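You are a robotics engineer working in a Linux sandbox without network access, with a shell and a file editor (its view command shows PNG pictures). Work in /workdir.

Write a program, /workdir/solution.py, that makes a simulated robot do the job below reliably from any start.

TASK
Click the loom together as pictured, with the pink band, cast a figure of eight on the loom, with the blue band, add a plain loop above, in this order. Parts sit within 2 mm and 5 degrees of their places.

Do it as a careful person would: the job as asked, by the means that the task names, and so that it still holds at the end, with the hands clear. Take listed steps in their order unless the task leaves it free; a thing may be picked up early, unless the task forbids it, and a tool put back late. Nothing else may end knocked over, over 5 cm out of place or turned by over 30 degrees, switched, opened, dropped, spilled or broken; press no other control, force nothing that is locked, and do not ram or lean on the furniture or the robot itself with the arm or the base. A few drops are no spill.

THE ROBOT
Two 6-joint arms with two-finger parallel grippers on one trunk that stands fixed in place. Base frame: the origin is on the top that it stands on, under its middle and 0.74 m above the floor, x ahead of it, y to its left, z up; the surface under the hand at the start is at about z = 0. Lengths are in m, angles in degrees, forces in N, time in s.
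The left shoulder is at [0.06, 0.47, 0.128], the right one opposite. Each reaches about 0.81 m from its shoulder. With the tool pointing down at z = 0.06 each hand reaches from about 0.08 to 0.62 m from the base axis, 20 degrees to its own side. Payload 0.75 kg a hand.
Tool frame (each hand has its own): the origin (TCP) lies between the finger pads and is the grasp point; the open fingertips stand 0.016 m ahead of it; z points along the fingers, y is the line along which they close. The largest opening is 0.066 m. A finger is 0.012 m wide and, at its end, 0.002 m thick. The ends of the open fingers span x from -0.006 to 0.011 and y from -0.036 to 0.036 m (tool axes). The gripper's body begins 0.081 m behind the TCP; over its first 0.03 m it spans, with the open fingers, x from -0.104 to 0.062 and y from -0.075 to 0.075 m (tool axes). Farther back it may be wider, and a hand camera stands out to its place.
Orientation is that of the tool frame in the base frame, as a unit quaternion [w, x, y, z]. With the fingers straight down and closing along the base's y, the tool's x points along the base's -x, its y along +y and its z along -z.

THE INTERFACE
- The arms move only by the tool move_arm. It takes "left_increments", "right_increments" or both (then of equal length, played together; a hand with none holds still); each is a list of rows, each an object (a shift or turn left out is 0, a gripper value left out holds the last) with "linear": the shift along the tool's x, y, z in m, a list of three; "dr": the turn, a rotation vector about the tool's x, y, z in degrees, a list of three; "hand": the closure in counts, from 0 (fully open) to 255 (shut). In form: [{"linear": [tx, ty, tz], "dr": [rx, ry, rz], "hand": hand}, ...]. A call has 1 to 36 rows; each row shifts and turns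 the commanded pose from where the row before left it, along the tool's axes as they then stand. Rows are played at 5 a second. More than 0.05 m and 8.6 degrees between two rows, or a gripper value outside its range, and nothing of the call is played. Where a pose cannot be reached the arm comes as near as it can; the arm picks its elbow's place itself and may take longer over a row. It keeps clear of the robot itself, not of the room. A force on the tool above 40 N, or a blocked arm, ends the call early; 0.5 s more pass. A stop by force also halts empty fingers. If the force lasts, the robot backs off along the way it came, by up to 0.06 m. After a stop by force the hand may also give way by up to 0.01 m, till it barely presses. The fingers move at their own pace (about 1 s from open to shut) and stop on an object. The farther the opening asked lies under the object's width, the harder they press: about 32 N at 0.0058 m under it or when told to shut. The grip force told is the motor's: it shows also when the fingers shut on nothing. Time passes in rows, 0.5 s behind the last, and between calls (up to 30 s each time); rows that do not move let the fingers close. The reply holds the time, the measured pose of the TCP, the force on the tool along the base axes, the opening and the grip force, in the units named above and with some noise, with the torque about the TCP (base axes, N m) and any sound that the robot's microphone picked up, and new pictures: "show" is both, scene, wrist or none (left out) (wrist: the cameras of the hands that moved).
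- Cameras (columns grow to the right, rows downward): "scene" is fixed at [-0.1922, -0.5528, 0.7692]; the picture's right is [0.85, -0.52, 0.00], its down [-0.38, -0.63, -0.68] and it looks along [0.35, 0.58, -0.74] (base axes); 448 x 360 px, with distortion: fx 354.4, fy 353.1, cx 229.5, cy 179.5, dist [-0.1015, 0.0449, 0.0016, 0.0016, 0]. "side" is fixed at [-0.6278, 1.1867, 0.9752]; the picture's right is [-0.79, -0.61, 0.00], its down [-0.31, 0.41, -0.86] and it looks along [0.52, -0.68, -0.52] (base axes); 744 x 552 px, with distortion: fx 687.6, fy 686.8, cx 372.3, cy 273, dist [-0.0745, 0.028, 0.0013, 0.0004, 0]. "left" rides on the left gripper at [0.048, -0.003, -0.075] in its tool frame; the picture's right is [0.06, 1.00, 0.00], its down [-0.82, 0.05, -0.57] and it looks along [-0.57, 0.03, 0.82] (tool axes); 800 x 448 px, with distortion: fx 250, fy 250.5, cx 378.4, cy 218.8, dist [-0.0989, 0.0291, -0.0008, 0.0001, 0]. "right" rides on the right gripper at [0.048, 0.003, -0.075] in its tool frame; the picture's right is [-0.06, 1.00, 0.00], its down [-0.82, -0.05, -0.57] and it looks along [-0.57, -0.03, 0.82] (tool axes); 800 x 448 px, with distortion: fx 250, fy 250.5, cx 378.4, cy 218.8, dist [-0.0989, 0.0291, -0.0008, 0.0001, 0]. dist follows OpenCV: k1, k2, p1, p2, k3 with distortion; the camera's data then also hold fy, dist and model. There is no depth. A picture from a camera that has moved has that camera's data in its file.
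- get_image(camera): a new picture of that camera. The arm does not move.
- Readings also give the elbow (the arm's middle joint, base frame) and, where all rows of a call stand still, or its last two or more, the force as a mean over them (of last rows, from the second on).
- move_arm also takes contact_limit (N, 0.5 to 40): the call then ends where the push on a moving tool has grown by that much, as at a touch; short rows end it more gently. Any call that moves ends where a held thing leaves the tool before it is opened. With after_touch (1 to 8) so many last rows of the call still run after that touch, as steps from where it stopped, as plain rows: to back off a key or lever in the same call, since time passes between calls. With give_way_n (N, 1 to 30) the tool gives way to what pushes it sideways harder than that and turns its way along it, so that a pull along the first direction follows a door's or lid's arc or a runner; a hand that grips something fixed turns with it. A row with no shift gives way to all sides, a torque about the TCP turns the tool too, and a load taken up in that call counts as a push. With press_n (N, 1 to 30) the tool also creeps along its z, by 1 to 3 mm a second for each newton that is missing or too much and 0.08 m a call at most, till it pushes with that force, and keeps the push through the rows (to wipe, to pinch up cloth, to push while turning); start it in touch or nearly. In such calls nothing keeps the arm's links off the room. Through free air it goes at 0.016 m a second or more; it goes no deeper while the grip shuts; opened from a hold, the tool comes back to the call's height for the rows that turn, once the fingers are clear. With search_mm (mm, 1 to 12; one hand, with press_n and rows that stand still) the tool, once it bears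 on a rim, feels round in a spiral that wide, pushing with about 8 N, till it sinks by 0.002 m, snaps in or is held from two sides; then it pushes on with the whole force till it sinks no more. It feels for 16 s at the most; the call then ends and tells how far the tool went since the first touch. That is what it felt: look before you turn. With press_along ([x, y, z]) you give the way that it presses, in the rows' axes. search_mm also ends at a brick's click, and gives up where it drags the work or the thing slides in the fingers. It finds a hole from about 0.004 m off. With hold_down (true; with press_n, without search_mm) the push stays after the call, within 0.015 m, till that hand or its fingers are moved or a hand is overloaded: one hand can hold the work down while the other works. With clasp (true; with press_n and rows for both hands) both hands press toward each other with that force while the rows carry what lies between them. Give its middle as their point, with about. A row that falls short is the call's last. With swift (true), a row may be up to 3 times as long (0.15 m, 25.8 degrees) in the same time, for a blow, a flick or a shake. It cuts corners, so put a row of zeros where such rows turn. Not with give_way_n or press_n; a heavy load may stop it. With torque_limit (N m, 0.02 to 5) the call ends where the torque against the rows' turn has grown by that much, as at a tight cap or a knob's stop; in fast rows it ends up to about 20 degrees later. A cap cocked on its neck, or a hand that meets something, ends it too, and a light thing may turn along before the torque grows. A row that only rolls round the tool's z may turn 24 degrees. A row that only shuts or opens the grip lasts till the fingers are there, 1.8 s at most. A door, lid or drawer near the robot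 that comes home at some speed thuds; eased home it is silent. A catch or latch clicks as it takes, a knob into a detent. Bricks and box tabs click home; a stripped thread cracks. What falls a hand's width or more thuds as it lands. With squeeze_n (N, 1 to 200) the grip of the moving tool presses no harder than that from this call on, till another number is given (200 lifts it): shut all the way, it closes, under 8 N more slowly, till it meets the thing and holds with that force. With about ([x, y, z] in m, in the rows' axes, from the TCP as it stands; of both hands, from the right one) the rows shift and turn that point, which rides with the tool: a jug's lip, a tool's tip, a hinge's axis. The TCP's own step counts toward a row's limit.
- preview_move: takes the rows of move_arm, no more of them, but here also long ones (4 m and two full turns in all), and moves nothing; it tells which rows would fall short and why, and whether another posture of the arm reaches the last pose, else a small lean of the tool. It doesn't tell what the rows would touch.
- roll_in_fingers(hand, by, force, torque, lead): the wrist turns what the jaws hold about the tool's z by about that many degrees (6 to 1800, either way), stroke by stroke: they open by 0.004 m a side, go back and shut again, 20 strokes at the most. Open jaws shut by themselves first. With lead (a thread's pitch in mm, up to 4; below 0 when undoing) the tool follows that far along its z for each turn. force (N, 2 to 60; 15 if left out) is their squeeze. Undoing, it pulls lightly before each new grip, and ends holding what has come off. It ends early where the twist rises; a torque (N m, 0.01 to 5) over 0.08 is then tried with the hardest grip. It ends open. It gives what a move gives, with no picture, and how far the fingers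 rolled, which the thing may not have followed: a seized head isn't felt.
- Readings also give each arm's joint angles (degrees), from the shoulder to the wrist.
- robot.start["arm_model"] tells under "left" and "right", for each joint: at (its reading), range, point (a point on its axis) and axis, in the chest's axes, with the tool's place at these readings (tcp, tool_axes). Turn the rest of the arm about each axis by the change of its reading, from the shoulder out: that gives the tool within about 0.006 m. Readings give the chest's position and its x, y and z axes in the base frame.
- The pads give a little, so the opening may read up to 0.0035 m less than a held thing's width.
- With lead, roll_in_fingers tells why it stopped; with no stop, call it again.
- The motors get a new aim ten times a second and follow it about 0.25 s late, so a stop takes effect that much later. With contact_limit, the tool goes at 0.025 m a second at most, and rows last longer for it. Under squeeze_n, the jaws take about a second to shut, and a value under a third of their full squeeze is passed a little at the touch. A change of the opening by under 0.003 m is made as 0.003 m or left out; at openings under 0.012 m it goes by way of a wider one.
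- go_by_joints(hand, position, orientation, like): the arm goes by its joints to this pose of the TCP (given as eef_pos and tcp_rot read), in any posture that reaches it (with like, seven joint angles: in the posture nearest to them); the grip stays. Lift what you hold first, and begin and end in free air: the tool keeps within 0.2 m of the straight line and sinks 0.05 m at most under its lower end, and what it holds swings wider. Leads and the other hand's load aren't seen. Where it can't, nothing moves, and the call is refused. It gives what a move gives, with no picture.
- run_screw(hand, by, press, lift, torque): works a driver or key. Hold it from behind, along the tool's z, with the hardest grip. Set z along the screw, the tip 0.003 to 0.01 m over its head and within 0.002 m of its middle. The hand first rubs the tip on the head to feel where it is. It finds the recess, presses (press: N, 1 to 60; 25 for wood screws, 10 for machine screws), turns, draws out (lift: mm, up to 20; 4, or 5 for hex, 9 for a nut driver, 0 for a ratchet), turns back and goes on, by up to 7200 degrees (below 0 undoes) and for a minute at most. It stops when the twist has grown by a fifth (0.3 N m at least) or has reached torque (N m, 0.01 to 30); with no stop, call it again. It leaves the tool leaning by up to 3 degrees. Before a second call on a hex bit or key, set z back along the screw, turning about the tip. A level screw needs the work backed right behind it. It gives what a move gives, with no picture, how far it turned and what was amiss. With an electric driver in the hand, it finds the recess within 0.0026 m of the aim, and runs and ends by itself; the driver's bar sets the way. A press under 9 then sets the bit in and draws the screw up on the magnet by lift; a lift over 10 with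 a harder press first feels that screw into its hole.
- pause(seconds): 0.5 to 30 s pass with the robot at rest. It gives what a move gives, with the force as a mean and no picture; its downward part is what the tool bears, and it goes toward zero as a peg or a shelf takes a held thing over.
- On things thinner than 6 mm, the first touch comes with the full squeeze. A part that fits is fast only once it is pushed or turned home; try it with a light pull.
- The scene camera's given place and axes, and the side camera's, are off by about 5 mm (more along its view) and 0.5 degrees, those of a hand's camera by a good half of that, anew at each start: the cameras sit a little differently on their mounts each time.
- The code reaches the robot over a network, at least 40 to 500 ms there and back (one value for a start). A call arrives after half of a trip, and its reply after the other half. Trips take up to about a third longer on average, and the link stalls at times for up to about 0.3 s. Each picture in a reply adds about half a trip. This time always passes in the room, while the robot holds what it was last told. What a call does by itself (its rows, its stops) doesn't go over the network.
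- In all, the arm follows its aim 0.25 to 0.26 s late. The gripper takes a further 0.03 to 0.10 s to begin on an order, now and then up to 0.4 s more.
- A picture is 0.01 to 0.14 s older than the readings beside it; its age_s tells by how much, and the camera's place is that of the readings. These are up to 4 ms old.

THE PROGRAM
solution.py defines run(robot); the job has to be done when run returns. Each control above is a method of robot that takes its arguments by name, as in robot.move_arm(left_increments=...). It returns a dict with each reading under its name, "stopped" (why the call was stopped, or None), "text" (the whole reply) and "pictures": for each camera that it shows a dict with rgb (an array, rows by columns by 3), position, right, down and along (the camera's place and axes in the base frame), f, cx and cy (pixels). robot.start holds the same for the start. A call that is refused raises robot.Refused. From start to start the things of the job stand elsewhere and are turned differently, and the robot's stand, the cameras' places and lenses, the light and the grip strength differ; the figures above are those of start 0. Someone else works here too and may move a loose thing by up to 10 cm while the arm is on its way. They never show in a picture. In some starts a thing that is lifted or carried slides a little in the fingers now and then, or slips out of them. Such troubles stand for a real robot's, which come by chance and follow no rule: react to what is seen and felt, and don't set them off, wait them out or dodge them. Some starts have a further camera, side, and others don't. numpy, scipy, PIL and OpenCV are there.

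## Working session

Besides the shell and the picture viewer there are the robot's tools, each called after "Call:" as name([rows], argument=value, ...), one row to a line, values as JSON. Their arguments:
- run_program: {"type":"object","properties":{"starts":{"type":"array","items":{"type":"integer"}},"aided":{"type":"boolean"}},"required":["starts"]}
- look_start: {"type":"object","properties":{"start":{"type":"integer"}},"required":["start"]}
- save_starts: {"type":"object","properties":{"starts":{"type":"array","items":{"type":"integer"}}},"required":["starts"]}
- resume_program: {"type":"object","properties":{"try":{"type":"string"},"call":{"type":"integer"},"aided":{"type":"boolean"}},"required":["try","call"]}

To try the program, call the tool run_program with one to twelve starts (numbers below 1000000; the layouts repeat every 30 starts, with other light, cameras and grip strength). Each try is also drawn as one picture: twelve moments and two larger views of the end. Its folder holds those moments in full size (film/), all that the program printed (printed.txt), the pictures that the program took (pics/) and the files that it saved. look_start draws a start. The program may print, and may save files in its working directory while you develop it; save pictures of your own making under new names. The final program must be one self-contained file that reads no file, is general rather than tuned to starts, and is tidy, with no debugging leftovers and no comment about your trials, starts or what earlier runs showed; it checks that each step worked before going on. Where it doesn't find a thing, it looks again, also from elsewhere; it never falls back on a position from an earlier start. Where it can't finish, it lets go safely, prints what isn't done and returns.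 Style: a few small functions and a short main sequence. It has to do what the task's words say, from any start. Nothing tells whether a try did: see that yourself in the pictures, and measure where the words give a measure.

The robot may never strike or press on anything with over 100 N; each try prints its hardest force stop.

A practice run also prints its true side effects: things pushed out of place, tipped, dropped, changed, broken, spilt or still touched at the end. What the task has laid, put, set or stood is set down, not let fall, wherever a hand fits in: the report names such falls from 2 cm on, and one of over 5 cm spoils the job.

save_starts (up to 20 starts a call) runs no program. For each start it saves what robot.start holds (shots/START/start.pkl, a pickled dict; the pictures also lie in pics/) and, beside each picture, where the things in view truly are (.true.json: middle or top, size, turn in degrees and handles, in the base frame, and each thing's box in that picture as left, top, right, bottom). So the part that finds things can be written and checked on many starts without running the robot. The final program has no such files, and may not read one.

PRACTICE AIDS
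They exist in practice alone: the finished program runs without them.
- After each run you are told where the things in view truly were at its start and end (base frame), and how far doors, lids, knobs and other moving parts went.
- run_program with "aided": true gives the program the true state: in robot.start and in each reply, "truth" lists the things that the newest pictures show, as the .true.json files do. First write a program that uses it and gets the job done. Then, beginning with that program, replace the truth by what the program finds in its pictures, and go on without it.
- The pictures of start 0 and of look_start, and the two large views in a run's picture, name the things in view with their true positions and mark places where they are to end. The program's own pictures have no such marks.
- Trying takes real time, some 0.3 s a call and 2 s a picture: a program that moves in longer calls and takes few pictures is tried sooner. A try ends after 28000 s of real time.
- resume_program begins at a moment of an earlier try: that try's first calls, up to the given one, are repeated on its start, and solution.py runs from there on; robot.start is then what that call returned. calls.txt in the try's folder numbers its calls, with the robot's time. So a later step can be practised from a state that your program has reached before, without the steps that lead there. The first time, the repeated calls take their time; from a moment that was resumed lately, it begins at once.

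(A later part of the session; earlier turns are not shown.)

View /workdir/v/a.png

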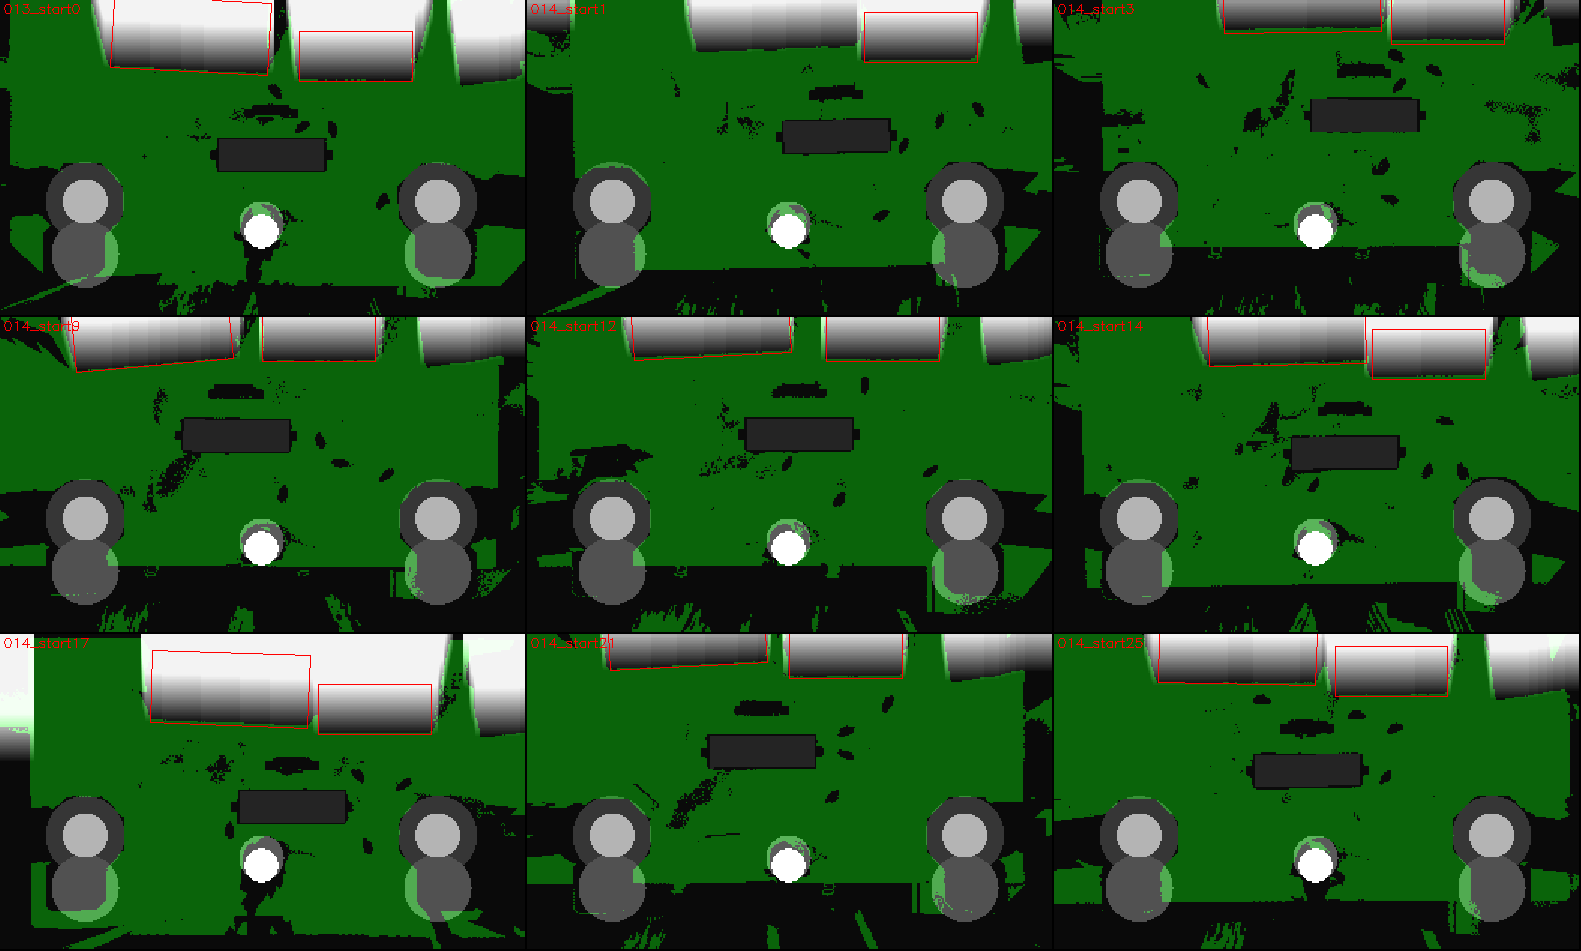

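```bash
cd /workdir; wc -l src/*.py tools/*.py dev/*.py; cat src/10_geometry.py src/20_view.py
```

```text
    70 src/10_geometry.py
   148 src/20_view.py
   171 src/30_arm.py
   167 src/40_scene.py
    28 tools/base0.py
    17 tools/build.py
    75 tools/common.py
    15 tools/grid.py
    33 tools/kin.py
   604 tools/lib.py
     8 tools/mont.py
    10 tools/survey.py
    19 tools/t1.py
    28 tools/t10.py
    22 tools/t11.py
     9 tools/t12.py
    12 tools/t13.py
    15 tools/t14.py
    29 tools/t15.py
    25 tools/t16.py
    23 tools/t17.py
     4 tools/t18.py
    34 tools/t19.py
    25 tools/t2.py
    23 tools/t20.py
     6 tools/t21.py
    12 tools/t22.py
    44 tools/t3.py
    22 tools/t4.py
    65 tools/t5.py
    14 tools/t6.py
    27 tools/t7.py
    14 tools/t8.py
    17 tools/t9.py
     6 tools/truth.py
    62 tools/vis0.py
    45 dev/hooks.py
     8 dev/m1.py
    18 dev/m2.py
    19 dev/m3.py
    26 dev/m4.py
  2019 total
"""Click a band loom together and cast two bands on it.

The arms first calibrate themselves on the loom board.  After that every part is
found with a hand camera, measured again in the fingers, and checked once it is set.
Poses are 4x4 matrices in the base frame; lengths are metres and angles degrees.
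"""
import cv2
import numpy as np
from numpy.linalg import inv, norm
from scipy import ndimage
from scipy.optimize import least_squares
from scipy.spatial.transform import Rotation

MM = 0.001
UNITS = np.array([MM] * 3 + [np.pi / 180] * 3)


class Trouble(Exception):
    """A step did not work."""


# ---------------------------------------------------------------- geometry

def shift(x=0.0, y=0.0, z=0.0):
    pose = np.eye(4)
    pose[:3, 3] = x, y, z
    return pose


def turn(axis, degrees):
    i, j = {'x': (1, 2), 'y': (2, 0), 'z': (0, 1)}[axis]
    pose = np.eye(4)
    pose[i, i] = pose[j, j] = np.cos(np.radians(degrees))
    pose[j, i] = np.sin(np.radians(degrees))
    pose[i, j] = -pose[j, i]
    return pose


def nudge(step):
    """The pose of a step of three shifts (mm) and a rotation vector (degrees)."""
    step = np.asarray(step, float) * UNITS
    pose = shift(*step[:3])
    pose[:3, :3] = cv2.Rodrigues(step[3:])[0]
    return pose


def step_between(a, b):
    """The step, in the axes of a, that leads from a to b."""
    pose = inv(a) @ b
    return np.r_[pose[:3, 3], Rotation.from_matrix(pose[:3, :3]).as_rotvec()] / UNITS


def carry(pose, points):
    return np.asarray(points, float) @ pose[:3, :3].T + pose[:3, 3]


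def flat(x, y, yaw, z=0.0):
    return shift(x, y, z) @ turn('z', yaw)


def yaw_of(pose):
    return np.degrees(np.arctan2(pose[1, 0], pose[0, 0]))


def wrap(degrees):
    return (degrees + 180) % 360 - 180


DOWN = turn('y', 180)


# ---------------------------------------------------------------- pictures

# Silhouette edges of one finger near its tip: two ends and the outward side (tool axes, mm).
FINGER_EDGES = np.array([[[9.0, 1.5, 16.0], [14.34, 12.34, -10.0], [1, 1, 0]],
                         [[-1.44, -0.03, 16.0], [-16.0, 4.02, -24.0], [0, -1, 0]]]) * MM


class View:
    """A hand camera's picture and where it was taken from."""

    def __init__(self, arm, picture):
        self.arm, self.joints, self.width = arm, arm.joints.copy(), arm.width
        self.rgb = picture['rgb'].astype(np.float32)
        self.matrix = np.array([[picture['f'], 0, picture['cx']],
                                [0, picture.get('fy', picture['f']), picture['cy']], [0, 0, 1]])
        self.dist = np.array(picture.get('dist', np.zeros(5)), float)
        self.pose = arm.pose @ arm.mount

    def project(self, points, pose=None):
        local = carry(inv(self.pose if pose is None else pose), points)
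        depth = np.maximum(local[..., 2], 1e-3)
        x, y = np.clip(local[..., 0] / depth, -3, 3), np.clip(local[..., 1] / depth, -3, 3)
        k1, k2, p1, p2, k3 = self.dist
        r = x * x + y * y
        gain = 1 + r * (k1 + r * (k2 + r * k3))
        bent = np.stack([x * gain + 2 * p1 * x * y + p2 * (r + 2 * x * x),
                         y * gain + p1 * (r + 2 * y * y) + 2 * p2 * x * y], -1)
        return bent * self.matrix[[0, 1], [0, 1]] + self.matrix[:2, 2]

    def on_plane(self, pixels, height):
        """Where the rays through these pixels meet a level plane."""
        rays = cv2.undistortPointsIter(np.array(pixels, float).reshape(-1, 1, 2), self.matrix, self.dist,
                                       None, None, (cv2.TERM_CRITERIA_COUNT, 30, 0)).reshape(-1, 2)
        rays = np.c_[rays, np.ones(len(rays))] @ self.pose[:3, :3].T
        return self.pose[:3, 3] + rays * (height - self.pose[2, 3]) / np.minimum(rays[:, 2:], -1e-3)

    def tints(self, rgb=None):
        """How much bluer and how much more magenta than the table each pixel is."""
        red, green, blue = np.moveaxis(np.log((self.rgb if rgb is None else rgb) + 4), -1, 0)
        return blue - red - self.arm.table_tint[0], (red + blue) / 2 - green - self.arm.table_tint[1]

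    def unhidden(self):
        """The pixels that the hand's own fingers do not cover."""
        rows, columns = self.rgb.shape[:2]
        hidden = np.zeros((rows, columns), np.uint8)
        (tip, outer, _), (heel, inner, _) = FINGER_EDGES
        for side in (-1, 1):
            points = (np.array([inner, heel, tip * [0.8, 0, 1.05], outer]) + [0, self.width / 2, 0]) * [1, side, 1]
            a, b, c, d = self.project(points, self.arm.mount)
            border = columns * (side > 0)
            outline = [a + (a - b) * 3, a, b, c, d, [border, d[1] - 15], [border, 2 * rows]]
            cv2.fillPoly(hidden, [np.int32(outline)], 1)
        return 1 - cv2.dilate(hidden, np.ones((7, 7), np.uint8))


def sample(image, pixels):
    pixels = np.float32(pixels)
    return cv2.remap(image, pixels[..., 0], pixels[..., 1], cv2.INTER_LINEAR)


def find_edges(view, pose, points, tangents, outward, reach, judge):
    """Search across projected model edges for the step that judge(colours) describes.

    judge gives a level that is high inside, and which samples may be inside and outside.
    """
    pixels = view.project(points, pose)
    along = view.project(points + 1e-4 * tangents, pose) - pixels
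    normals = along[:, ::-1] * [1, -1] / (norm(along, axis=1, keepdims=True) + 1e-12)
    normals *= np.sign(((view.project(points + 1e-4 * outward, pose) - pixels) * normals).sum(1))[:, None]
    steps = np.arange(-reach - 3, reach + 3.1, 0.5)
    level, inside, outside = judge(sample(view.rgb, pixels[:, None] + steps[:, None] * normals[:, None]))
    drop = (level[:, 4:-8] - level[:, 8:-4]) * (inside[:, :-12] & outside[:, 12:])
    best, rows = drop.argmax(1), np.arange(len(points))
    ramp = level[rows[:, None], best[:, None] + np.arange(13)]
    share = np.clip((ramp - ramp[:, -1:]) / (ramp[:, :1] - ramp[:, -1:] + 1e-9), 0, 1)
    found = pixels + normals * (steps[best] + 0.5 * (share.sum(1) - 0.5))[:, None]
    good = (drop[rows, best] > 0.08) & (found > 6).all(1) & (found < np.array(view.rgb.shape[1::-1]) - 6).all(1)
    return points[good], found[good], normals[good]


def fit_camera(view, start, doubt, reaches, outline, judge):
    """The camera pose that lays outline(pose) on the picture's edges, its information and the edges' count."""
    pose, information, count = start, np.zeros((6, 6)), 0
    prior = np.diag(1 / np.asarray(doubt, float) ** 2)
    for reach in reaches:
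        points, found, normals = find_edges(view, pose, *outline(pose), reach, judge)
        if len(points) < 10:
            return start, np.zeros((6, 6)), 0
        for _ in range(3):
            miss = [((view.project(points, pose @ nudge(step)) - found) * normals).sum(1)
                    for step in np.r_[np.zeros((1, 6)), np.eye(6) * 0.01]]
            slope = (np.array(miss[1:]) - miss[0]) / 0.01
            weight = 1 / ((reach / 4) ** 2 + miss[0] ** 2)
            information = slope * weight @ slope.T
            pull = slope * weight @ miss[0] + prior @ step_between(start, pose)
            pose = pose @ nudge(-np.linalg.solve(information + prior, pull))
        count = int((abs(miss[0]) < 1).sum())
    return pose, information, count


def fit_fingers(view, start):
    """The camera's pose in the tool frame, from the outline of the fingers."""
    points, tangents, outward = [], [], []
    for a, b, out in FINGER_EDGES:
        for mirror in ([1, 1, 1], [1, -1, 1]):
            for t in np.linspace(0.08, 1, 20):
                points.append((a + t * (b - a) + [0, view.width / 2, 0]) * mirror)
                tangents.append((b - a) / norm(b - a) * mirror)
                outward.append(out / MM * mirror)

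    def judge(colours):
        light = colours.mean(-1)
        return -light / 200, light < 85, light > 95

    model = np.array(points), np.array(tangents), np.array(outward)
    return fit_camera(view, start, [3, 3, 5, 0.5, 0.5, 0.5], (30, 15, 8, 4, 2, 2), lambda _: model, judge)


BOARD_HALF = np.array([0.0421, 0.1402])
BOARD_TOP, BOARD_ROUNDING = 0.01, 0.0027


def fit_board(view, start, doubt, reaches):
    """The camera's pose in the board's frame, from the board's outline."""
    def outline(pose):
        points, tangents, outward = [], [], []
        for axis, (across, along) in enumerate((np.eye(3)[:2], np.eye(3)[1::-1])):
            spots = np.arange(4 * MM - BOARD_HALF[1 - axis], BOARD_HALF[1 - axis] - 3 * MM, 2 * MM)
            spots = spots[abs(spots) > 15 * MM * axis]
            for side in (-1, 1):
                slant = np.arctan2(BOARD_HALF[axis] - side * pose[axis, 3], pose[2, 3] - BOARD_TOP)
                inset, drop = BOARD_ROUNDING * (1 - np.array([np.cos(slant), np.sin(slant)]))
                inset, height = (inset, BOARD_TOP - drop) if slant > 0 else (0.7 * MM, 0.5 * MM)
                edge = side * across * (BOARD_HALF[axis] - inset) + [0, 0, height]
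                points += list(edge + spots[:, None] * along)
                tangents += [along] * len(spots)
                outward += [side * across] * len(spots)
        return np.array(points), np.array(tangents), np.array(outward)

    def judge(colours):
        blue, magenta = view.tints(colours)
        light = colours.mean(-1)
        plain = abs(magenta) < 0.2
        return blue, (blue > 0.28) & plain & (light > 30), (blue < 0.14) & plain & (light > 50)

    return fit_camera(view, start, doubt, reaches, outline, judge)
```

```bash
cd /workdir; cat src/30_arm.py src/40_scene.py
```

```text
# ---------------------------------------------------------------- arms

SHOULDER = np.array([0.06, 0.47, 0.128])
UPPER_ARM = np.array([0.05955, 0.0, 0.3])
FOREARM, HAND = 0.3, 0.2
JOINT_LOW = np.array([-170, -100, 16, -170, 8, -171])
JOINT_HIGH = np.array([170, 66, 174, 170, 121, 171])
SLACK = np.array([0.12, 0.95, 0.45, 0.12, 0.18, 0.2])
STILL = np.array([0.025, 0.03, 0.03, 0.05, 0.05, 0.1])
FULL_OPEN = 0.066
TIP = np.array([2.5, 0.0, 16.5]) * MM

# Outermost points of the hand behind the fingers (tool axes, mm).
HAND_HULL = np.array([[x, y, z] for x in (-25, 25) for y in (-75, 0, 75) for z in (-81, -111)]
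                     + [[x, y, z] for x, z in ((-104, -100), (-80, -88), (-100, -135)) for y in (-23, 23)]
                     + [[x, y, z] for x, z in ((62, -75), (48, -66)) for y in (-10, 10)]
                     + [[x, y, z] for x in (-35, 35) for y in (-35, 35) for z in (-150, -225)]) * MM


class Arm:
    """One arm: its calibrated kinematics, and motion that makes up for its joints' friction."""

    def __init__(self, robot, side):
        self.robot, self.side, self.sign = robot, side, 1 if side == 'left' else -1
        self.shoulder = SHOULDER * [1, self.sign, 1]
        self.offsets = np.zeros(6)
        self.stand = self.tweak = np.eye(4)
        self.table_tint = np.zeros(2)
        self.read(robot.start)
        self.aim = self.joints.copy()
        picture = robot.start['pictures'][side]
        camera = shift(*picture['position'])
        camera[:3, :3] = Rotation.from_matrix(np.c_[picture['right'], picture['down'], picture['along']]).as_matrix()
        self.mount = inv(self.forward(self.joints)) @ camera

    def forward(self, q):
        s = self.sign
        return (shift(*self.shoulder) @ turn('z', -s * q[0]) @ turn('y', q[1]) @ shift(*UPPER_ARM)
                @ turn('y', q[2] - 90) @ shift(FOREARM) @ turn('x', -s * q[3]) @ turn('y', q[4])
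                @ shift(HAND) @ turn('x', -s * q[5]) @ turn('y', 90))

    def backward(self, pose):
        """Joint angles for a tool pose, elbow up; they are NaN out of reach."""
        x, y, z = pose[:3, 3] - HAND * pose[:3, 2] - self.shoulder
        out, upper = np.hypot(x, y), norm(UPPER_ARM)
        cosine = (upper ** 2 + out ** 2 + z ** 2 - FOREARM ** 2) / (2 * upper * np.hypot(out, z))
        if abs(cosine) > 1:
            return np.full(6, np.nan)
        rise = np.arctan2(z, out) + np.arccos(cosine)
        swing, lean, dip = np.degrees([np.arctan2(y, x), np.arctan2(UPPER_ARM[2], UPPER_ARM[0]) - rise,
                                       np.arctan2(upper * np.sin(rise) - z, out - upper * np.cos(rise))])
        wrist = (turn('z', swing) @ turn('y', dip)).T @ pose @ turn('y', -90)
        roll, bend, spin = np.degrees([np.arctan2(wrist[1, 0], -wrist[2, 0]), np.arccos(np.clip(wrist[0, 0], -1, 1)),
                                       np.arctan2(wrist[0, 1], wrist[0, 2])])
        return np.array([-self.sign * swing, lean, 90 + dip - lean, -self.sign * roll, bend, -self.sign * spin])

    def read(self, reply):
        self.reply = reply
        pose = shift(*reply[self.side + '_eef_pos'])
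        pose[:3, :3] = Rotation.from_quat(np.roll(reply[self.side + '_tcp_rot'], -1)).as_matrix()
        self.joints = self.backward(pose)
        self.width = reply[self.side + '_width']

    @property
    def pose(self):
        """Where the tool truly is."""
        return self.pose_at(self.joints)

    def pose_at(self, joints):
        return self.tweak @ self.stand @ self.forward(joints + self.offsets)

    def solve(self, pose):
        """The joint readings at which the tool truly has this pose."""
        joints = self.backward(inv(self.tweak @ self.stand) @ pose) - self.offsets
        joints[5] = wrap(joints[5])
        return joints

    def reaches(self, pose, margin=0.0):
        joints = self.solve(pose)
        return bool(((joints > JOINT_LOW + margin) & (joints < JOINT_HIGH - margin)).all())

    def line_to(self, goal, stride=0.03, swing=7.0):
        """Joint angles along a straight way to the goal that starts and ends gently."""
        start, last = self.pose, self.solve(goal)
        axis = np.cross(start[:3, 2], goal[:3, 2])
        lean = axis / (norm(axis) + 1e-12) * np.degrees(np.arctan2(norm(axis), start[:3, 2] @ goal[:3, 2]))
        lean = np.r_[0, 0, 0, lean @ start[:3, :3]]
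        spin = yaw_of(inv(start @ nudge(lean)) @ goal)

        def way(shares):
            joints = np.array([self.solve(shift(*t * (goal - start)[:3, 3]) @ start @ nudge(t * lean)
                                          @ turn('z', t * spin)) for t in shares])
            joints[:, 5] = np.unwrap(np.r_[self.joints[5], joints[:, 5]], period=360)[1:]
            return joints

        if np.isnan(way(np.linspace(0, 1, 9))).any():
            raise Trouble('a place is out of reach')
        spin += self.sign * (way(np.linspace(0, 1, 9))[-1, 5] - last[5])
        count = int(np.ceil(max(norm((goal - start)[:3, 3]) / stride, np.hypot(norm(lean), spin) / swing)))
        speeds = np.minimum(1, np.minimum(np.arange(count + 2) + 1, count + 2 - np.arange(count + 2)) / 2)
        joints = way(np.cumsum(speeds) / speeds.sum() if count > 1 else [1.0])
        if not ((joints > JOINT_LOW - 3) & (joints < JOINT_HIGH + 3)).all():
            raise Trouble('a way is out of reach')
        return joints

    def play(self, rows, **options):
        """Send rows to the arm, in as many calls as they need."""
        for first in range(0, len(rows), 36):
            extra = options if first + 36 >= len(rows) else {}
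            self.read(self.robot.move_arm(**{self.side + '_increments': rows[first:first + 36]}, **extra))
            if self.reply['stopped']:
                break
        return self.reply

    def rows_to(self, aim):
        """Rows that take the motors' aim to these joint angles."""
        start, goal = self.forward(self.aim), self.forward(aim)
        step = step_between(start, goal)
        count = int(np.ceil(max(norm(step[:3]) / 48, norm(step[3:]) / 8.4, 1)))
        self.aim = aim
        return [{'linear': ((nudge(step * k / count)[:3, :3].T @ step[:3]) * MM / count).tolist(),
                 'dr': (step[3:] / count).tolist()} for k in range(count)]

    def follow(self, way, opening=None, rest=0, **options):
        """Go through joint angles, each joint's aim leading by the slack that its friction leaves."""
        rows, reached, sense = [], self.joints.copy(), np.zeros(6)
        for joints in way:
            moving = abs(joints - reached) > STILL
            sense = np.where(moving, np.sign(joints - reached), sense)
            rows += self.rows_to(np.where(moving, joints, reached) + sense * SLACK)
            reached = np.where(moving, joints, reached)
        if opening is not None:
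            rows[0]['hand'] = counts_for(opening)
        before = self.joints  #DBG
        self.play(rows + [{}] * rest, **options)
        TRACE.append((self.side, before, self.aim, self.joints, sense, self.reply['stopped'], len(rows)))  #DBG
        self.aim = self.joints + np.clip(self.aim - self.joints, -SLACK, SLACK)

    def move(self, goal, stride=0.03, **options):
        self.follow(self.line_to(goal, stride), **options)

    def correction(self, goal):
        """Joint angles for a small correction; the stiff shoulder and elbow rest if the others can do it."""
        miss = step_between(goal, self.pose)
        slope = np.array([step_between(goal, self.pose_at(self.joints + 0.1 * e)) - miss for e in np.eye(6)]).T / 0.1
        free = np.ones(6)
        for joint, least in ((1, 0.3), (2, 0.12)):
            free[joint] = abs(np.linalg.lstsq(slope * free, -miss, rcond=1e-4)[0][joint]) > least
        return self.joints + np.linalg.lstsq(slope * free, -miss, rcond=1e-4)[0]

    def settle(self, goal, across=0.6, upright=1.0, tries=8):
        """Correct until the tool is within so many mm of the goal, level and in height."""
        for _ in range(tries):
            miss = (self.pose - goal)[:3, 3] / MM
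            TRACE.append(('settle', _, miss, step_between(goal, self.pose)[3:]))  #DBG
            if norm(miss[:2]) < across and abs(miss[2]) < upright and norm(step_between(goal, self.pose)[3:]) < 1.2:
                return True
            self.follow([self.correction(goal)], rest=1)
        return False

    def look(self, rest=1):
        """A picture from this hand's camera, once the arm has come to rest."""
        view = View(self, self.play([{}] * rest, show='wrist')['pictures'][self.side])
        note_view(view)  #DBG
        return view


def counts_for(opening):
    return int(np.clip(round(255 * (1 - opening / FULL_OPEN)), 0, 255))


# ---------------------------------------------------------------- the table

MAP_STEP = 0.004
MAP_X, MAP_Y = np.arange(-0.24, 0.6, MAP_STEP), np.arange(-0.7, 0.7, MAP_STEP)
MAP = np.stack(np.meshgrid(MAP_X, MAP_Y, [0.0], indexing='ij'), -1)[:, :, 0]
# The robot's own feet, shoulders and mast, as upright cylinders: x, y to both sides, radius, height.
FIXTURES = [(0.06, 0.47, 0.105, 0.06), (-0.08, 0.47, 0.09, 0.09), (0.06, 0.47, 0.06, 0.2),
            (0.0, 0.0, 0.06, 0.1), (-0.02, 0.0, 0.045, 1.0)]
SURVEY = [(0.3, 0.4, -15), (0.3, 0.14, -15), (0.24, 0.3, 0), (0.2, 0.14, 0), (0.08, 0.2, 0), (-0.03, 0.22, 10)]


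def mapped(views, test, height=0.0):
    """For each cell of the table map, the share of its views in which test(blue, magenta, light) holds."""
    votes, weights = np.zeros(MAP.shape[:2]), np.full(MAP.shape[:2], 1e-9)
    for view in views:
        blurred, pixels = cv2.blur(view.rgb, (3, 3)), view.project(MAP + [0, 0, height])
        weight = sample(np.float32(view.unhidden()), pixels) / norm(MAP - view.pose[:3, 3], axis=-1) ** 4
        votes += weight * sample(np.float32(test(*view.tints(blurred), blurred.mean(-1))), pixels)
        weights += weight
    return votes / weights


def is_table(blue, magenta, light):
    return (abs(blue) < 0.075) & (abs(magenta) < 0.05) & (light > 60)


class Scene:
    """What is known of the table: the board's pose, bare places and how high things stand."""

    def __init__(self, robot):
        self.robot = robot
        self.arms = [Arm(robot, 'left'), Arm(robot, 'right')]
        self.board = None
        self.heights = np.zeros(MAP.shape[:2])
        self.bare = np.zeros(MAP.shape[:2], bool)

    def park(self, arm):
        arm.tweak = np.eye(4)
        if arm.pose[2, 3] < 0.15:
            arm.move(shift(z=0.15 - arm.pose[2, 3]) @ arm.pose)
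        arm.move(flat(0.27, 0.47 * arm.sign, 0, 0.24) @ DOWN)

    def survey(self, arm):
        """Pictures of this arm's half of the table."""
        views = []
        for x, y, tilt in SURVEY:
            arm.move(flat(x, y * arm.sign, 0, 0.21) @ turn('y', tilt) @ DOWN, opening=FULL_OPEN)
            views.append(arm.look())
        return views

    def map_heights(self, views):
        """Whatever large hides the table is taken to rise like a leaning card."""
        self.bare = mapped(views, is_table) > 0.7
        hidden = ndimage.binary_opening(~self.bare & (MAP[..., 0] > self.board[0, 3] + 0.125), np.ones((12, 20)))
        beyond_foot = np.cumsum(np.maximum.accumulate(hidden), 0) * MAP_STEP
        self.heights = ndimage.maximum_filter(np.minimum(0.012 + 2 * beyond_foot, 0.27), (3, 7))
        self.heights[(abs(carry(inv(self.board), MAP)[..., :2]) < BOARD_HALF).all(-1)] = 0.04
        for x, y, radius, height in FIXTURES:
            self.heights[np.hypot(MAP[..., 0] - x, abs(MAP[..., 1]) - y) < radius] = height

    def clearance(self, pose):
        """By how much the hand's body clears everything on the table."""
        points = carry(pose, HAND_HULL)
        cells = [(points[:, 0] - MAP_X[0]) / MAP_STEP, (points[:, 1] - MAP_Y[0]) / MAP_STEP]
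        return (points[:, 2] - ndimage.map_coordinates(self.heights, cells, order=1, mode='nearest')).min()

    def find_board(self, views):
        """A first guess of the board's pose: the blue-grey patch of its size."""
        blue = mapped(views, lambda blue, magenta, light: (blue > 0.3) & (abs(magenta) < 0.15) & (light > 55), BOARD_TOP) > 0.4
        labels, count = ndimage.label(ndimage.binary_opening(ndimage.binary_closing(blue, iterations=2), iterations=3))
        guesses = []
        for label in range(1, count + 1):
            centre, size, angle = cv2.minAreaRect(np.float32(MAP[labels == label][:, :2] / MM))
            miss = norm(np.sort(size) * MM - 2 * BOARD_HALF)
            guesses.append((miss, *np.array(centre) * MM, wrap(2 * (angle + 90 * (size[0] > size[1]))) / 2))
        if not guesses or min(guesses)[0] > 0.12:
            return None
        return flat(*min(guesses)[1:])

    def board_views(self, arm, count=8):
        """Pictures of the board from postures that differ as much as they can."""
        poses = [self.board @ flat(0, aside * arm.sign, yaw, height) @ turn('y', tilt) @ DOWN @ shift(-back)
                 for aside in (0.03, 0.1, 0.17, 0.24) for yaw in range(0, 360, 45)
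                 for tilt, height, back in ((0, 0.07, 0.02), (0, 0.13, 0.03), (30, 0.09, 0.03), (-20, 0.09, 0.0))]
        poses = [pose for pose in poses if arm.reaches(pose, 6) and self.clearance(pose) > 0.04]
        rim = carry(self.board, [[x * BOARD_HALF[0], y * BOARD_HALF[1], 0] for x in (-1, 1) for y in (-1, -0.5, 0, 0.5, 1)])
        view = arm.look()
        free = np.float32(view.unhidden())
        poses = [pose for pose in poses if sample(free, view.project(rim, pose @ arm.mount)[None]).sum() > 6.5]
        joints = np.array([arm.solve(pose) for pose in poses]).reshape(-1, 6)
        if len(poses) < 4:
            raise Trouble('the board cannot be seen from enough sides')
        chosen = [int(abs(joints[:, 5]).argmin())]
        while len(chosen) < min(count, len(poses)):
            apart = norm((joints[:, None] - joints[chosen]) * [2, 1, 1, 1, 1, 0.4], axis=-1)
            chosen.append(int(apart.min(1).argmax()))
        views = []
        for index in sorted(chosen, key=lambda i: joints[i, 5]):
            arm.move(poses[index])
            views.append(arm.look())
        return views

    def calibrate(self, views):
        """Fit joint offsets, camera mounts and the board's pose to pictures of the board and of the fingers."""
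        mounts, board = [arm.mount for arm in self.arms], self.board
        doubt = np.r_[np.tile([2.5] * 6 + [2, 3, 4, 0.3, 0.3, 0.3] + [4, 2, 0.7, 0.2, 0.25, 0.01], 2), 30, 30, 10]

        def adopt(x):
            for arm, mount, part in zip(self.arms, mounts, (x[:18], x[18:36])):
                arm.offsets, arm.mount = part[:6], mount @ nudge(part[6:12])
                arm.stand = shift(*arm.shoulder) @ nudge(part[12:]) @ shift(*-arm.shoulder)
            self.board = board @ nudge([x[36], x[37], 0, 0, 0, x[38]])

        def camera(view):
            return inv(self.board) @ view.arm.pose_at(view.joints) @ view.arm.mount

        def weigh(information, noise):
            return np.linalg.cholesky(inv(inv(information + 1e-6 * np.eye(6)) + np.diag(np.square(noise)))).T

        def misses(x):
            adopt(x)
            return np.concatenate([x / doubt] + [weight @ step_between(seen, view.arm.mount if own else camera(view))
                                                 for view, own, seen, weight in sights])

        fingers = []
        for view in views:
            seen, information, count = fit_fingers(view, view.arm.mount)
            if count > 50:
                fingers.append((view, True, seen, weigh(information, [0.6] * 3 + [0.1] * 3)))
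        x = np.zeros(39)
        for spread, reaches in ((15, (60, 35, 20, 10, 5, 3)), (5, (20, 10, 5, 3)), (2, (8, 4, 3))):
            sights = list(fingers)
            for view in views:
                seen, information, count = fit_board(view, camera(view), [spread] * 3 + [spread / 3] * 3, reaches)
                if count > 60:
                    sights.append((view, False, seen, weigh(information, [0.3] * 3 + [0.09] * 3)))
            fit = least_squares(misses, x, loss='soft_l1', max_nfev=12, diff_step=None, x_scale=doubt)
            x = fit.x
            adopt(x)
            print('calib', len(fingers), len(sights) - len(fingers), len(views), np.round(fit.cost, 1), np.round(x, 2))  #DBG
        for view in views:
            view.pose = self.board @ camera(view)
        note_calibration(self, sights, views)  #DBG

    def prepare(self):
        """Look the table over and calibrate both arms; gives the pictures."""
        views = []
        for arm in self.arms:
            self.park(arm)
        for arm in self.arms:
            own = self.survey(arm)
            arm.table_tint = np.median(np.concatenate(
                [np.reshape([tint[:150:4, 200:600:4] for tint in view.tints()], (2, -1)) for view in own], 1), 1)
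            views += own
            self.park(arm)
        self.board = self.find_board(views)
        if self.board is None:
            raise Trouble('the loom board was not found')
        self.map_heights(views)
        for arm in self.arms:
            views += self.board_views(arm)
            self.park(arm)
        self.calibrate(views)
        self.map_heights(views)
        return views
```

```bash
cd /workdir; cat tools/common.py tools/build.py dev/hooks.py dev/m4.py tools/truth.py; ls src dev tools runs
```

```text
import sys, pickle, glob, json, os
sys.path.insert(0, '/workdir/tools')
import numpy as np, cv2
import lib
from lib import *
np.set_printoptions(precision=2, suppress=True, linewidth=200)
def rundir(r):
    return '/workdir/runs/' + r if os.path.isdir('/workdir/runs/' + r) else sorted(glob.glob('/workdir/runs/%s*' % r))[-1]
def loadrun(r):
    d = rundir(r)
    log = pickle.load(open(d + '/log.pkl', 'rb'))
    pics = {s[0]: [f for f in sorted(glob.glob(d + '/pics/*_%s.png' % s), key=lambda f: int(os.path.basename(f).split('_')[0])) if not os.path.basename(f).startswith('000_')] for s in ('left', 'right')}
    views = {}
    for st in log['views']:
        v = View.__new__(View); v.__dict__.update(st)
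        a = Arm.__new__(Arm); a.__dict__.update(st['arm']); v.arm = a
        v.file = pics[v.name[0]][int(v.name[1:]) - 1]
        v.rgb = cv2.imread(v.file)[..., ::-1].astype(np.float32)
        views[v.name] = v
    return log, views
def loadck(r, n=None):
    d = rundir(r)
    fs = sorted(glob.glob(d + '/ck_*.pkl'), key=lambda f: int(f.split('_')[-1][:-4]))
    st = pickle.load(open(fs[-1] if n is None else (d + '/ck_%d.pkl' % n if n > 20 else fs[n]), 'rb'))
    sc = Scene.__new__(Scene); sc.__dict__.update(st['rest']); sc.arms = []
    for x in st['arms']:
        a = Arm.__new__(Arm); a.__dict__.update(x); sc.arms.append(a)
    return sc
def ortho(v, frame, x0, x1, y0, y1, z, res, pose=None):
    X, Y = np.meshgrid(np.arange(x1, x0, -res), np.arange(y1, y0, -res), indexing='ij')
    uv = np.float32(v.project(carry(frame, np.stack([X, Y, X * 0 + z], -1)), pose))
    return cv2.remap(v.rgb, uv[..., 0], uv[..., 1], cv2.INTER_CUBIC)
def save(name, im):
    cv2.imwrite('/workdir/v/' + name + '.png', np.clip(im, 0, 255).astype(np.uint8)[..., ::-1] if im.ndim == 3 else np.clip(im, 0, 255).astype(np.uint8))
def tile(ims, n, labels=None):
    ims = [np.ascontiguousarray(np.clip(i if i.ndim == 3 else np.dstack([i] * 3), 0, 255).astype(np.uint8)) for i in ims]
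    if labels is not None:
        for i, l in zip(ims, labels): cv2.putText(i, str(l), (3, 13), 0, 0.45, (255, 0, 0), 1)
    H = max(i.shape[0] for i in ims) + 2; W = max(i.shape[1] for i in ims) + 2
    ims = [cv2.copyMakeBorder(i, 0, H - i.shape[0], 0, W - i.shape[1], 0) for i in ims]
    while len(ims) % n: ims.append(ims[0] * 0)
    return np.vstack([np.hstack(ims[i:i + n]) for i in range(0, len(ims), n)])
def crop(v, centre, half, scale, pts=None, pose=None, rot=True):
    """crop round a 3D point (or pixel), enlarged, with 3D points drawn"""
    c = v.project(np.array(centre, float), pose) if len(centre) == 3 else np.array(centre, float)
    hx, hy = (half, half) if np.isscalar(half) else half
    M = np.array([[scale, 0, (hx - c[0]) * scale], [0, scale, (hy - c[1]) * scale]], float)
    im = np.clip(cv2.warpAffine(v.rgb, M, (int(2 * hx * scale), int(2 * hy * scale)), flags=cv2.INTER_CUBIC), 0, 255).astype(np.uint8)
    if pts is not None:
        for p in v.project(np.array(pts, float), pose):
            q = M @ np.r_[p, 1]; cv2.circle(im, (int(round(q[0] * 16)), int(round(q[1] * 16))), 16, (0, 255, 0), -1, cv2.LINE_AA, 4)
    return np.ascontiguousarray(im[::-1, ::-1]) if rot else im
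def recal(r):
    """re-run the calibration of a run offline; gives scene and views sharing its arms"""
    log, V = loadrun(r); sc = loadck(r, 0)
    for a in sc.arms:
        a.offsets = np.zeros(6); a.stand = np.eye(4)
    A = {a.side: a for a in sc.arms}
    for v in V.values(): v.arm = A[v.arm.side]
    n = max(i for i, v in enumerate(V.values()) if v.name in [s[0] for s in log['extra']['sights']])
    views = list(V.values())[:n + 1]
    for v in V.values(): v.pose = v.arm.pose_at(v.joints) @ v.arm.mount
    sc.calibrate(views)
    for v in V.values(): v.pose = v.arm.pose_at(v.joints) @ v.arm.mount
    return log, V, sc, views
RUNS = ['013_start0'] + ['014_start%d' % i for i in (1, 3, 9, 12, 14, 17, 21, 25)]
def cached(r):
    f = '/workdir/v/cal_%s.pkl' % r
    if not os.path.exists(f):
        log, V, sc, views = recal(r)
        for v in V.values(): v.rgb = np.uint8(v.rgb)
        pickle.dump((log, V, sc, views), open(f, 'wb'))
    log, V, sc, views = pickle.load(open(f, 'rb'))
    for v in V.values(): v.rgb = np.float32(v.rgb)
    return log, V, sc, views
import sys,glob,re,base64,zlib
# build.py final | build.py dev [mainfile] [checkpoint.pkl]
mode=sys.argv[1]
parts=sorted(glob.glob('/workdir/src/*.py'))
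main=sys.argv[2] if len(sys.argv)>2 and sys.argv[2]!='-' else None
s=''.join(open(p).read() for p in parts)
if mode=='final':
    s=''.join(l for l in s.splitlines(True) if '#DBG' not in l)
    s=re.sub(r'\n{4,}','\n\n\n',s).rstrip()+'\n'
else:
    if main: s+='\n'+open(main).read()
    s+=open('/workdir/dev/hooks.py').read()
    if len(sys.argv)>3:
        s+="\nSTATE=%r\nBASE_CALL=%d\n"%(base64.b64encode(zlib.compress(open(sys.argv[3],'rb').read())).decode(),int(re.findall(r'ck_(\d+)',sys.argv[3])[0]))
    else: s+="\nSTATE=None\nBASE_CALL=0\n"
compile(s,'solution.py','exec')
open('/workdir/solution.py' if mode!='lib' else '/workdir/tools/lib.py','w').write(s)

# ================= dev hooks
import pickle, time, copy, traceback, base64
np.set_printoptions(precision=2, suppress=True, linewidth=200)
TRACE = []; VIEWS = []; CALLS = []; EXTRA = {}; TRUTH = []
class Spy:
    def __init__(s, r): s.r = r; s.start = r.start; s.Refused = r.Refused; s.n = 0; s.pics = {}; s.t = 0
    def __getattr__(s, k):
        f = getattr(s.r, k)
        def g(**kw):
            o = f(**kw); s.n += 1; s.t = o.get('t', s.t)
            if 'truth' in o: s.truth = o['truth']; TRUTH.append((s.n, o['truth']))
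            for c in o.get('pictures', {}): s.pics[c] = s.pics.get(c, 0) + 1
            CALLS.append((k, kw, {a: b for a, b in o.items() if a not in ('pictures',)}))
            if o.get('stopped') or 'sound' in o.get('text', '') or 'heard' in o.get('text', ''):
                print('   [call %d t=%s]' % (s.n, s.t), o.get('stopped'), [l for l in o['text'].split('\n') if 'sound' in l or 'heard' in l])
            return o
        return g
def note_view(v):
    v.name = '%s%d' % (v.arm.side[0], SPY.pics[v.arm.side]); v.call = SPY.n
    VIEWS.append(v)
    if len(VIEWS) > 60: VIEWS[-60].rgb = VIEWS[-60].rgb if getattr(VIEWS[-60], 'keep', 0) or len(VIEWS) < 100 else None
def note_calibration(scene, sights, views):
    EXTRA['sights'] = [(v.name, own, seen, w) for v, own, seen, w in sights]
def arm_state(a): return {k: v for k, v in a.__dict__.items() if k not in ('robot', 'reply')}
def scene_state(sc): return dict(arms=[arm_state(a) for a in sc.arms], rest={k: v for k, v in sc.__dict__.items() if k not in ('robot', 'arms')})
def checkpoint(sc, name):
    print('checkpoint', name, 'call', SPY.n + BASE_CALL, 't', SPY.t)
    pickle.dump(scene_state(sc), open('ck_%d.pkl' % (SPY.n + BASE_CALL), 'wb'))
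def restore(robot):
    import zlib
    st = pickle.loads(zlib.decompress(base64.b64decode(STATE)))
    sc = Scene.__new__(Scene); sc.robot = robot; sc.__dict__.update(st['rest']); sc.arms = []
    for d in st['arms']:
        a = Arm.__new__(Arm); a.__dict__.update(d); a.robot = robot; a.reply = robot.start; sc.arms.append(a)
    return sc
_run = globals().get("run")
def run(robot):
    global SPY
    SPY = Spy(robot); t0 = time.process_time()
    try: _run(SPY)
    except BaseException: traceback.print_exc(file=__import__('sys').stdout); print('CRASH')
    vs = [dict({k: x for k, x in v.__dict__.items() if k not in ('rgb', 'arm') and not k.startswith('_')}, arm=arm_state(v.arm)) for v in VIEWS]
    pickle.dump(dict(trace=TRACE, views=vs, calls=CALLS, extra=EXTRA, truth=TRUTH), open('log.pkl', 'wb'))
    print('cpu %.0f' % (time.process_time() - t0))
def run(robot):
    sc = Scene(robot)
    views = sc.prepare()
    checkpoint(sc, 'prepared')
    print(sc.board[:3, 3] * 1e3, yaw_of(sc.board))
    parts = {}
    for n, tr in TRUTH:
        for t in (tr['things'] if isinstance(tr, dict) else tr):
            if t['name'] in ('cross piece', 'peg bar'): parts[tuple(t['centre'])] = t
    EXTRA['parts'] = parts; EXTRA['close'] = []
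    for a in sc.arms:
        for c, t in sorted(parts.items(), key=lambda x: -x[0][1] * a.sign):
            if c[1] * a.sign < 0 or (c[1] == 0 and a.sign < 0): continue
            yaw = [v for k, v in t.items() if 'turn' in k or 'yaw' in k][0]
            for h, extra in ((0.05, 0), (0.06, 180)):
                pose = flat(c[0], c[1], yaw + 90 + extra, h) @ DOWN @ shift(-0.015)
                up = shift(z=0.07) @ pose
                if a.reaches(pose, 2) and a.reaches(up, 2) and sc.clearance(pose) > 0.015:
                    try:
                        a.move(shift(z=0.14 - a.pose[2, 3]) @ a.pose); a.move(up); a.move(pose)
                    except Trouble as e:
                        print('trouble', e); continue
                    if not extra: a.settle(pose)
                    v = a.look(); EXTRA['close'].append((v.name, c, extra))
                else: print('skip', t['name'], c, extra, a.reaches(pose, 2), sc.clearance(pose))
        sc.park(a)
import json,glob
def things(s):
    T={}
    for f in glob.glob(f'/workdir/shots/{s%30}/pics/*.true.json'):
        for t in json.load(open(f))['things']: T[(t['name'],tuple(t['centre']))]=t
    return list(T.values())
dev:
hooks.py
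m1.py
m2.py
m3.py
m4.py

runs:
002_start1
004_start0
005_start0
006_start0
007_start0
007_start17
008_start0
009_start0
009_start7
010_start7
011_start7
012_start7
013_start0
014_start1
014_start12
014_start14
014_start17
014_start21
014_start25
014_start3
014_start9

src:
10_geometry.py
20_view.py
30_arm.py
40_scene.py

tools:
base0.py
build.py
common.py
grid.py
kin.py
lib.py
mont.py
survey.py
t1.py
t10.py
t11.py
t12.py
t13.py
t14.py
t15.py
t16.py
t17.py
t18.py
t19.py
t2.py
t20.py
t21.py
t22.py
t3.py
t4.py
t5.py
t6.py
t7.py
t8.py
t9.py
truth.py
vis0.py
```

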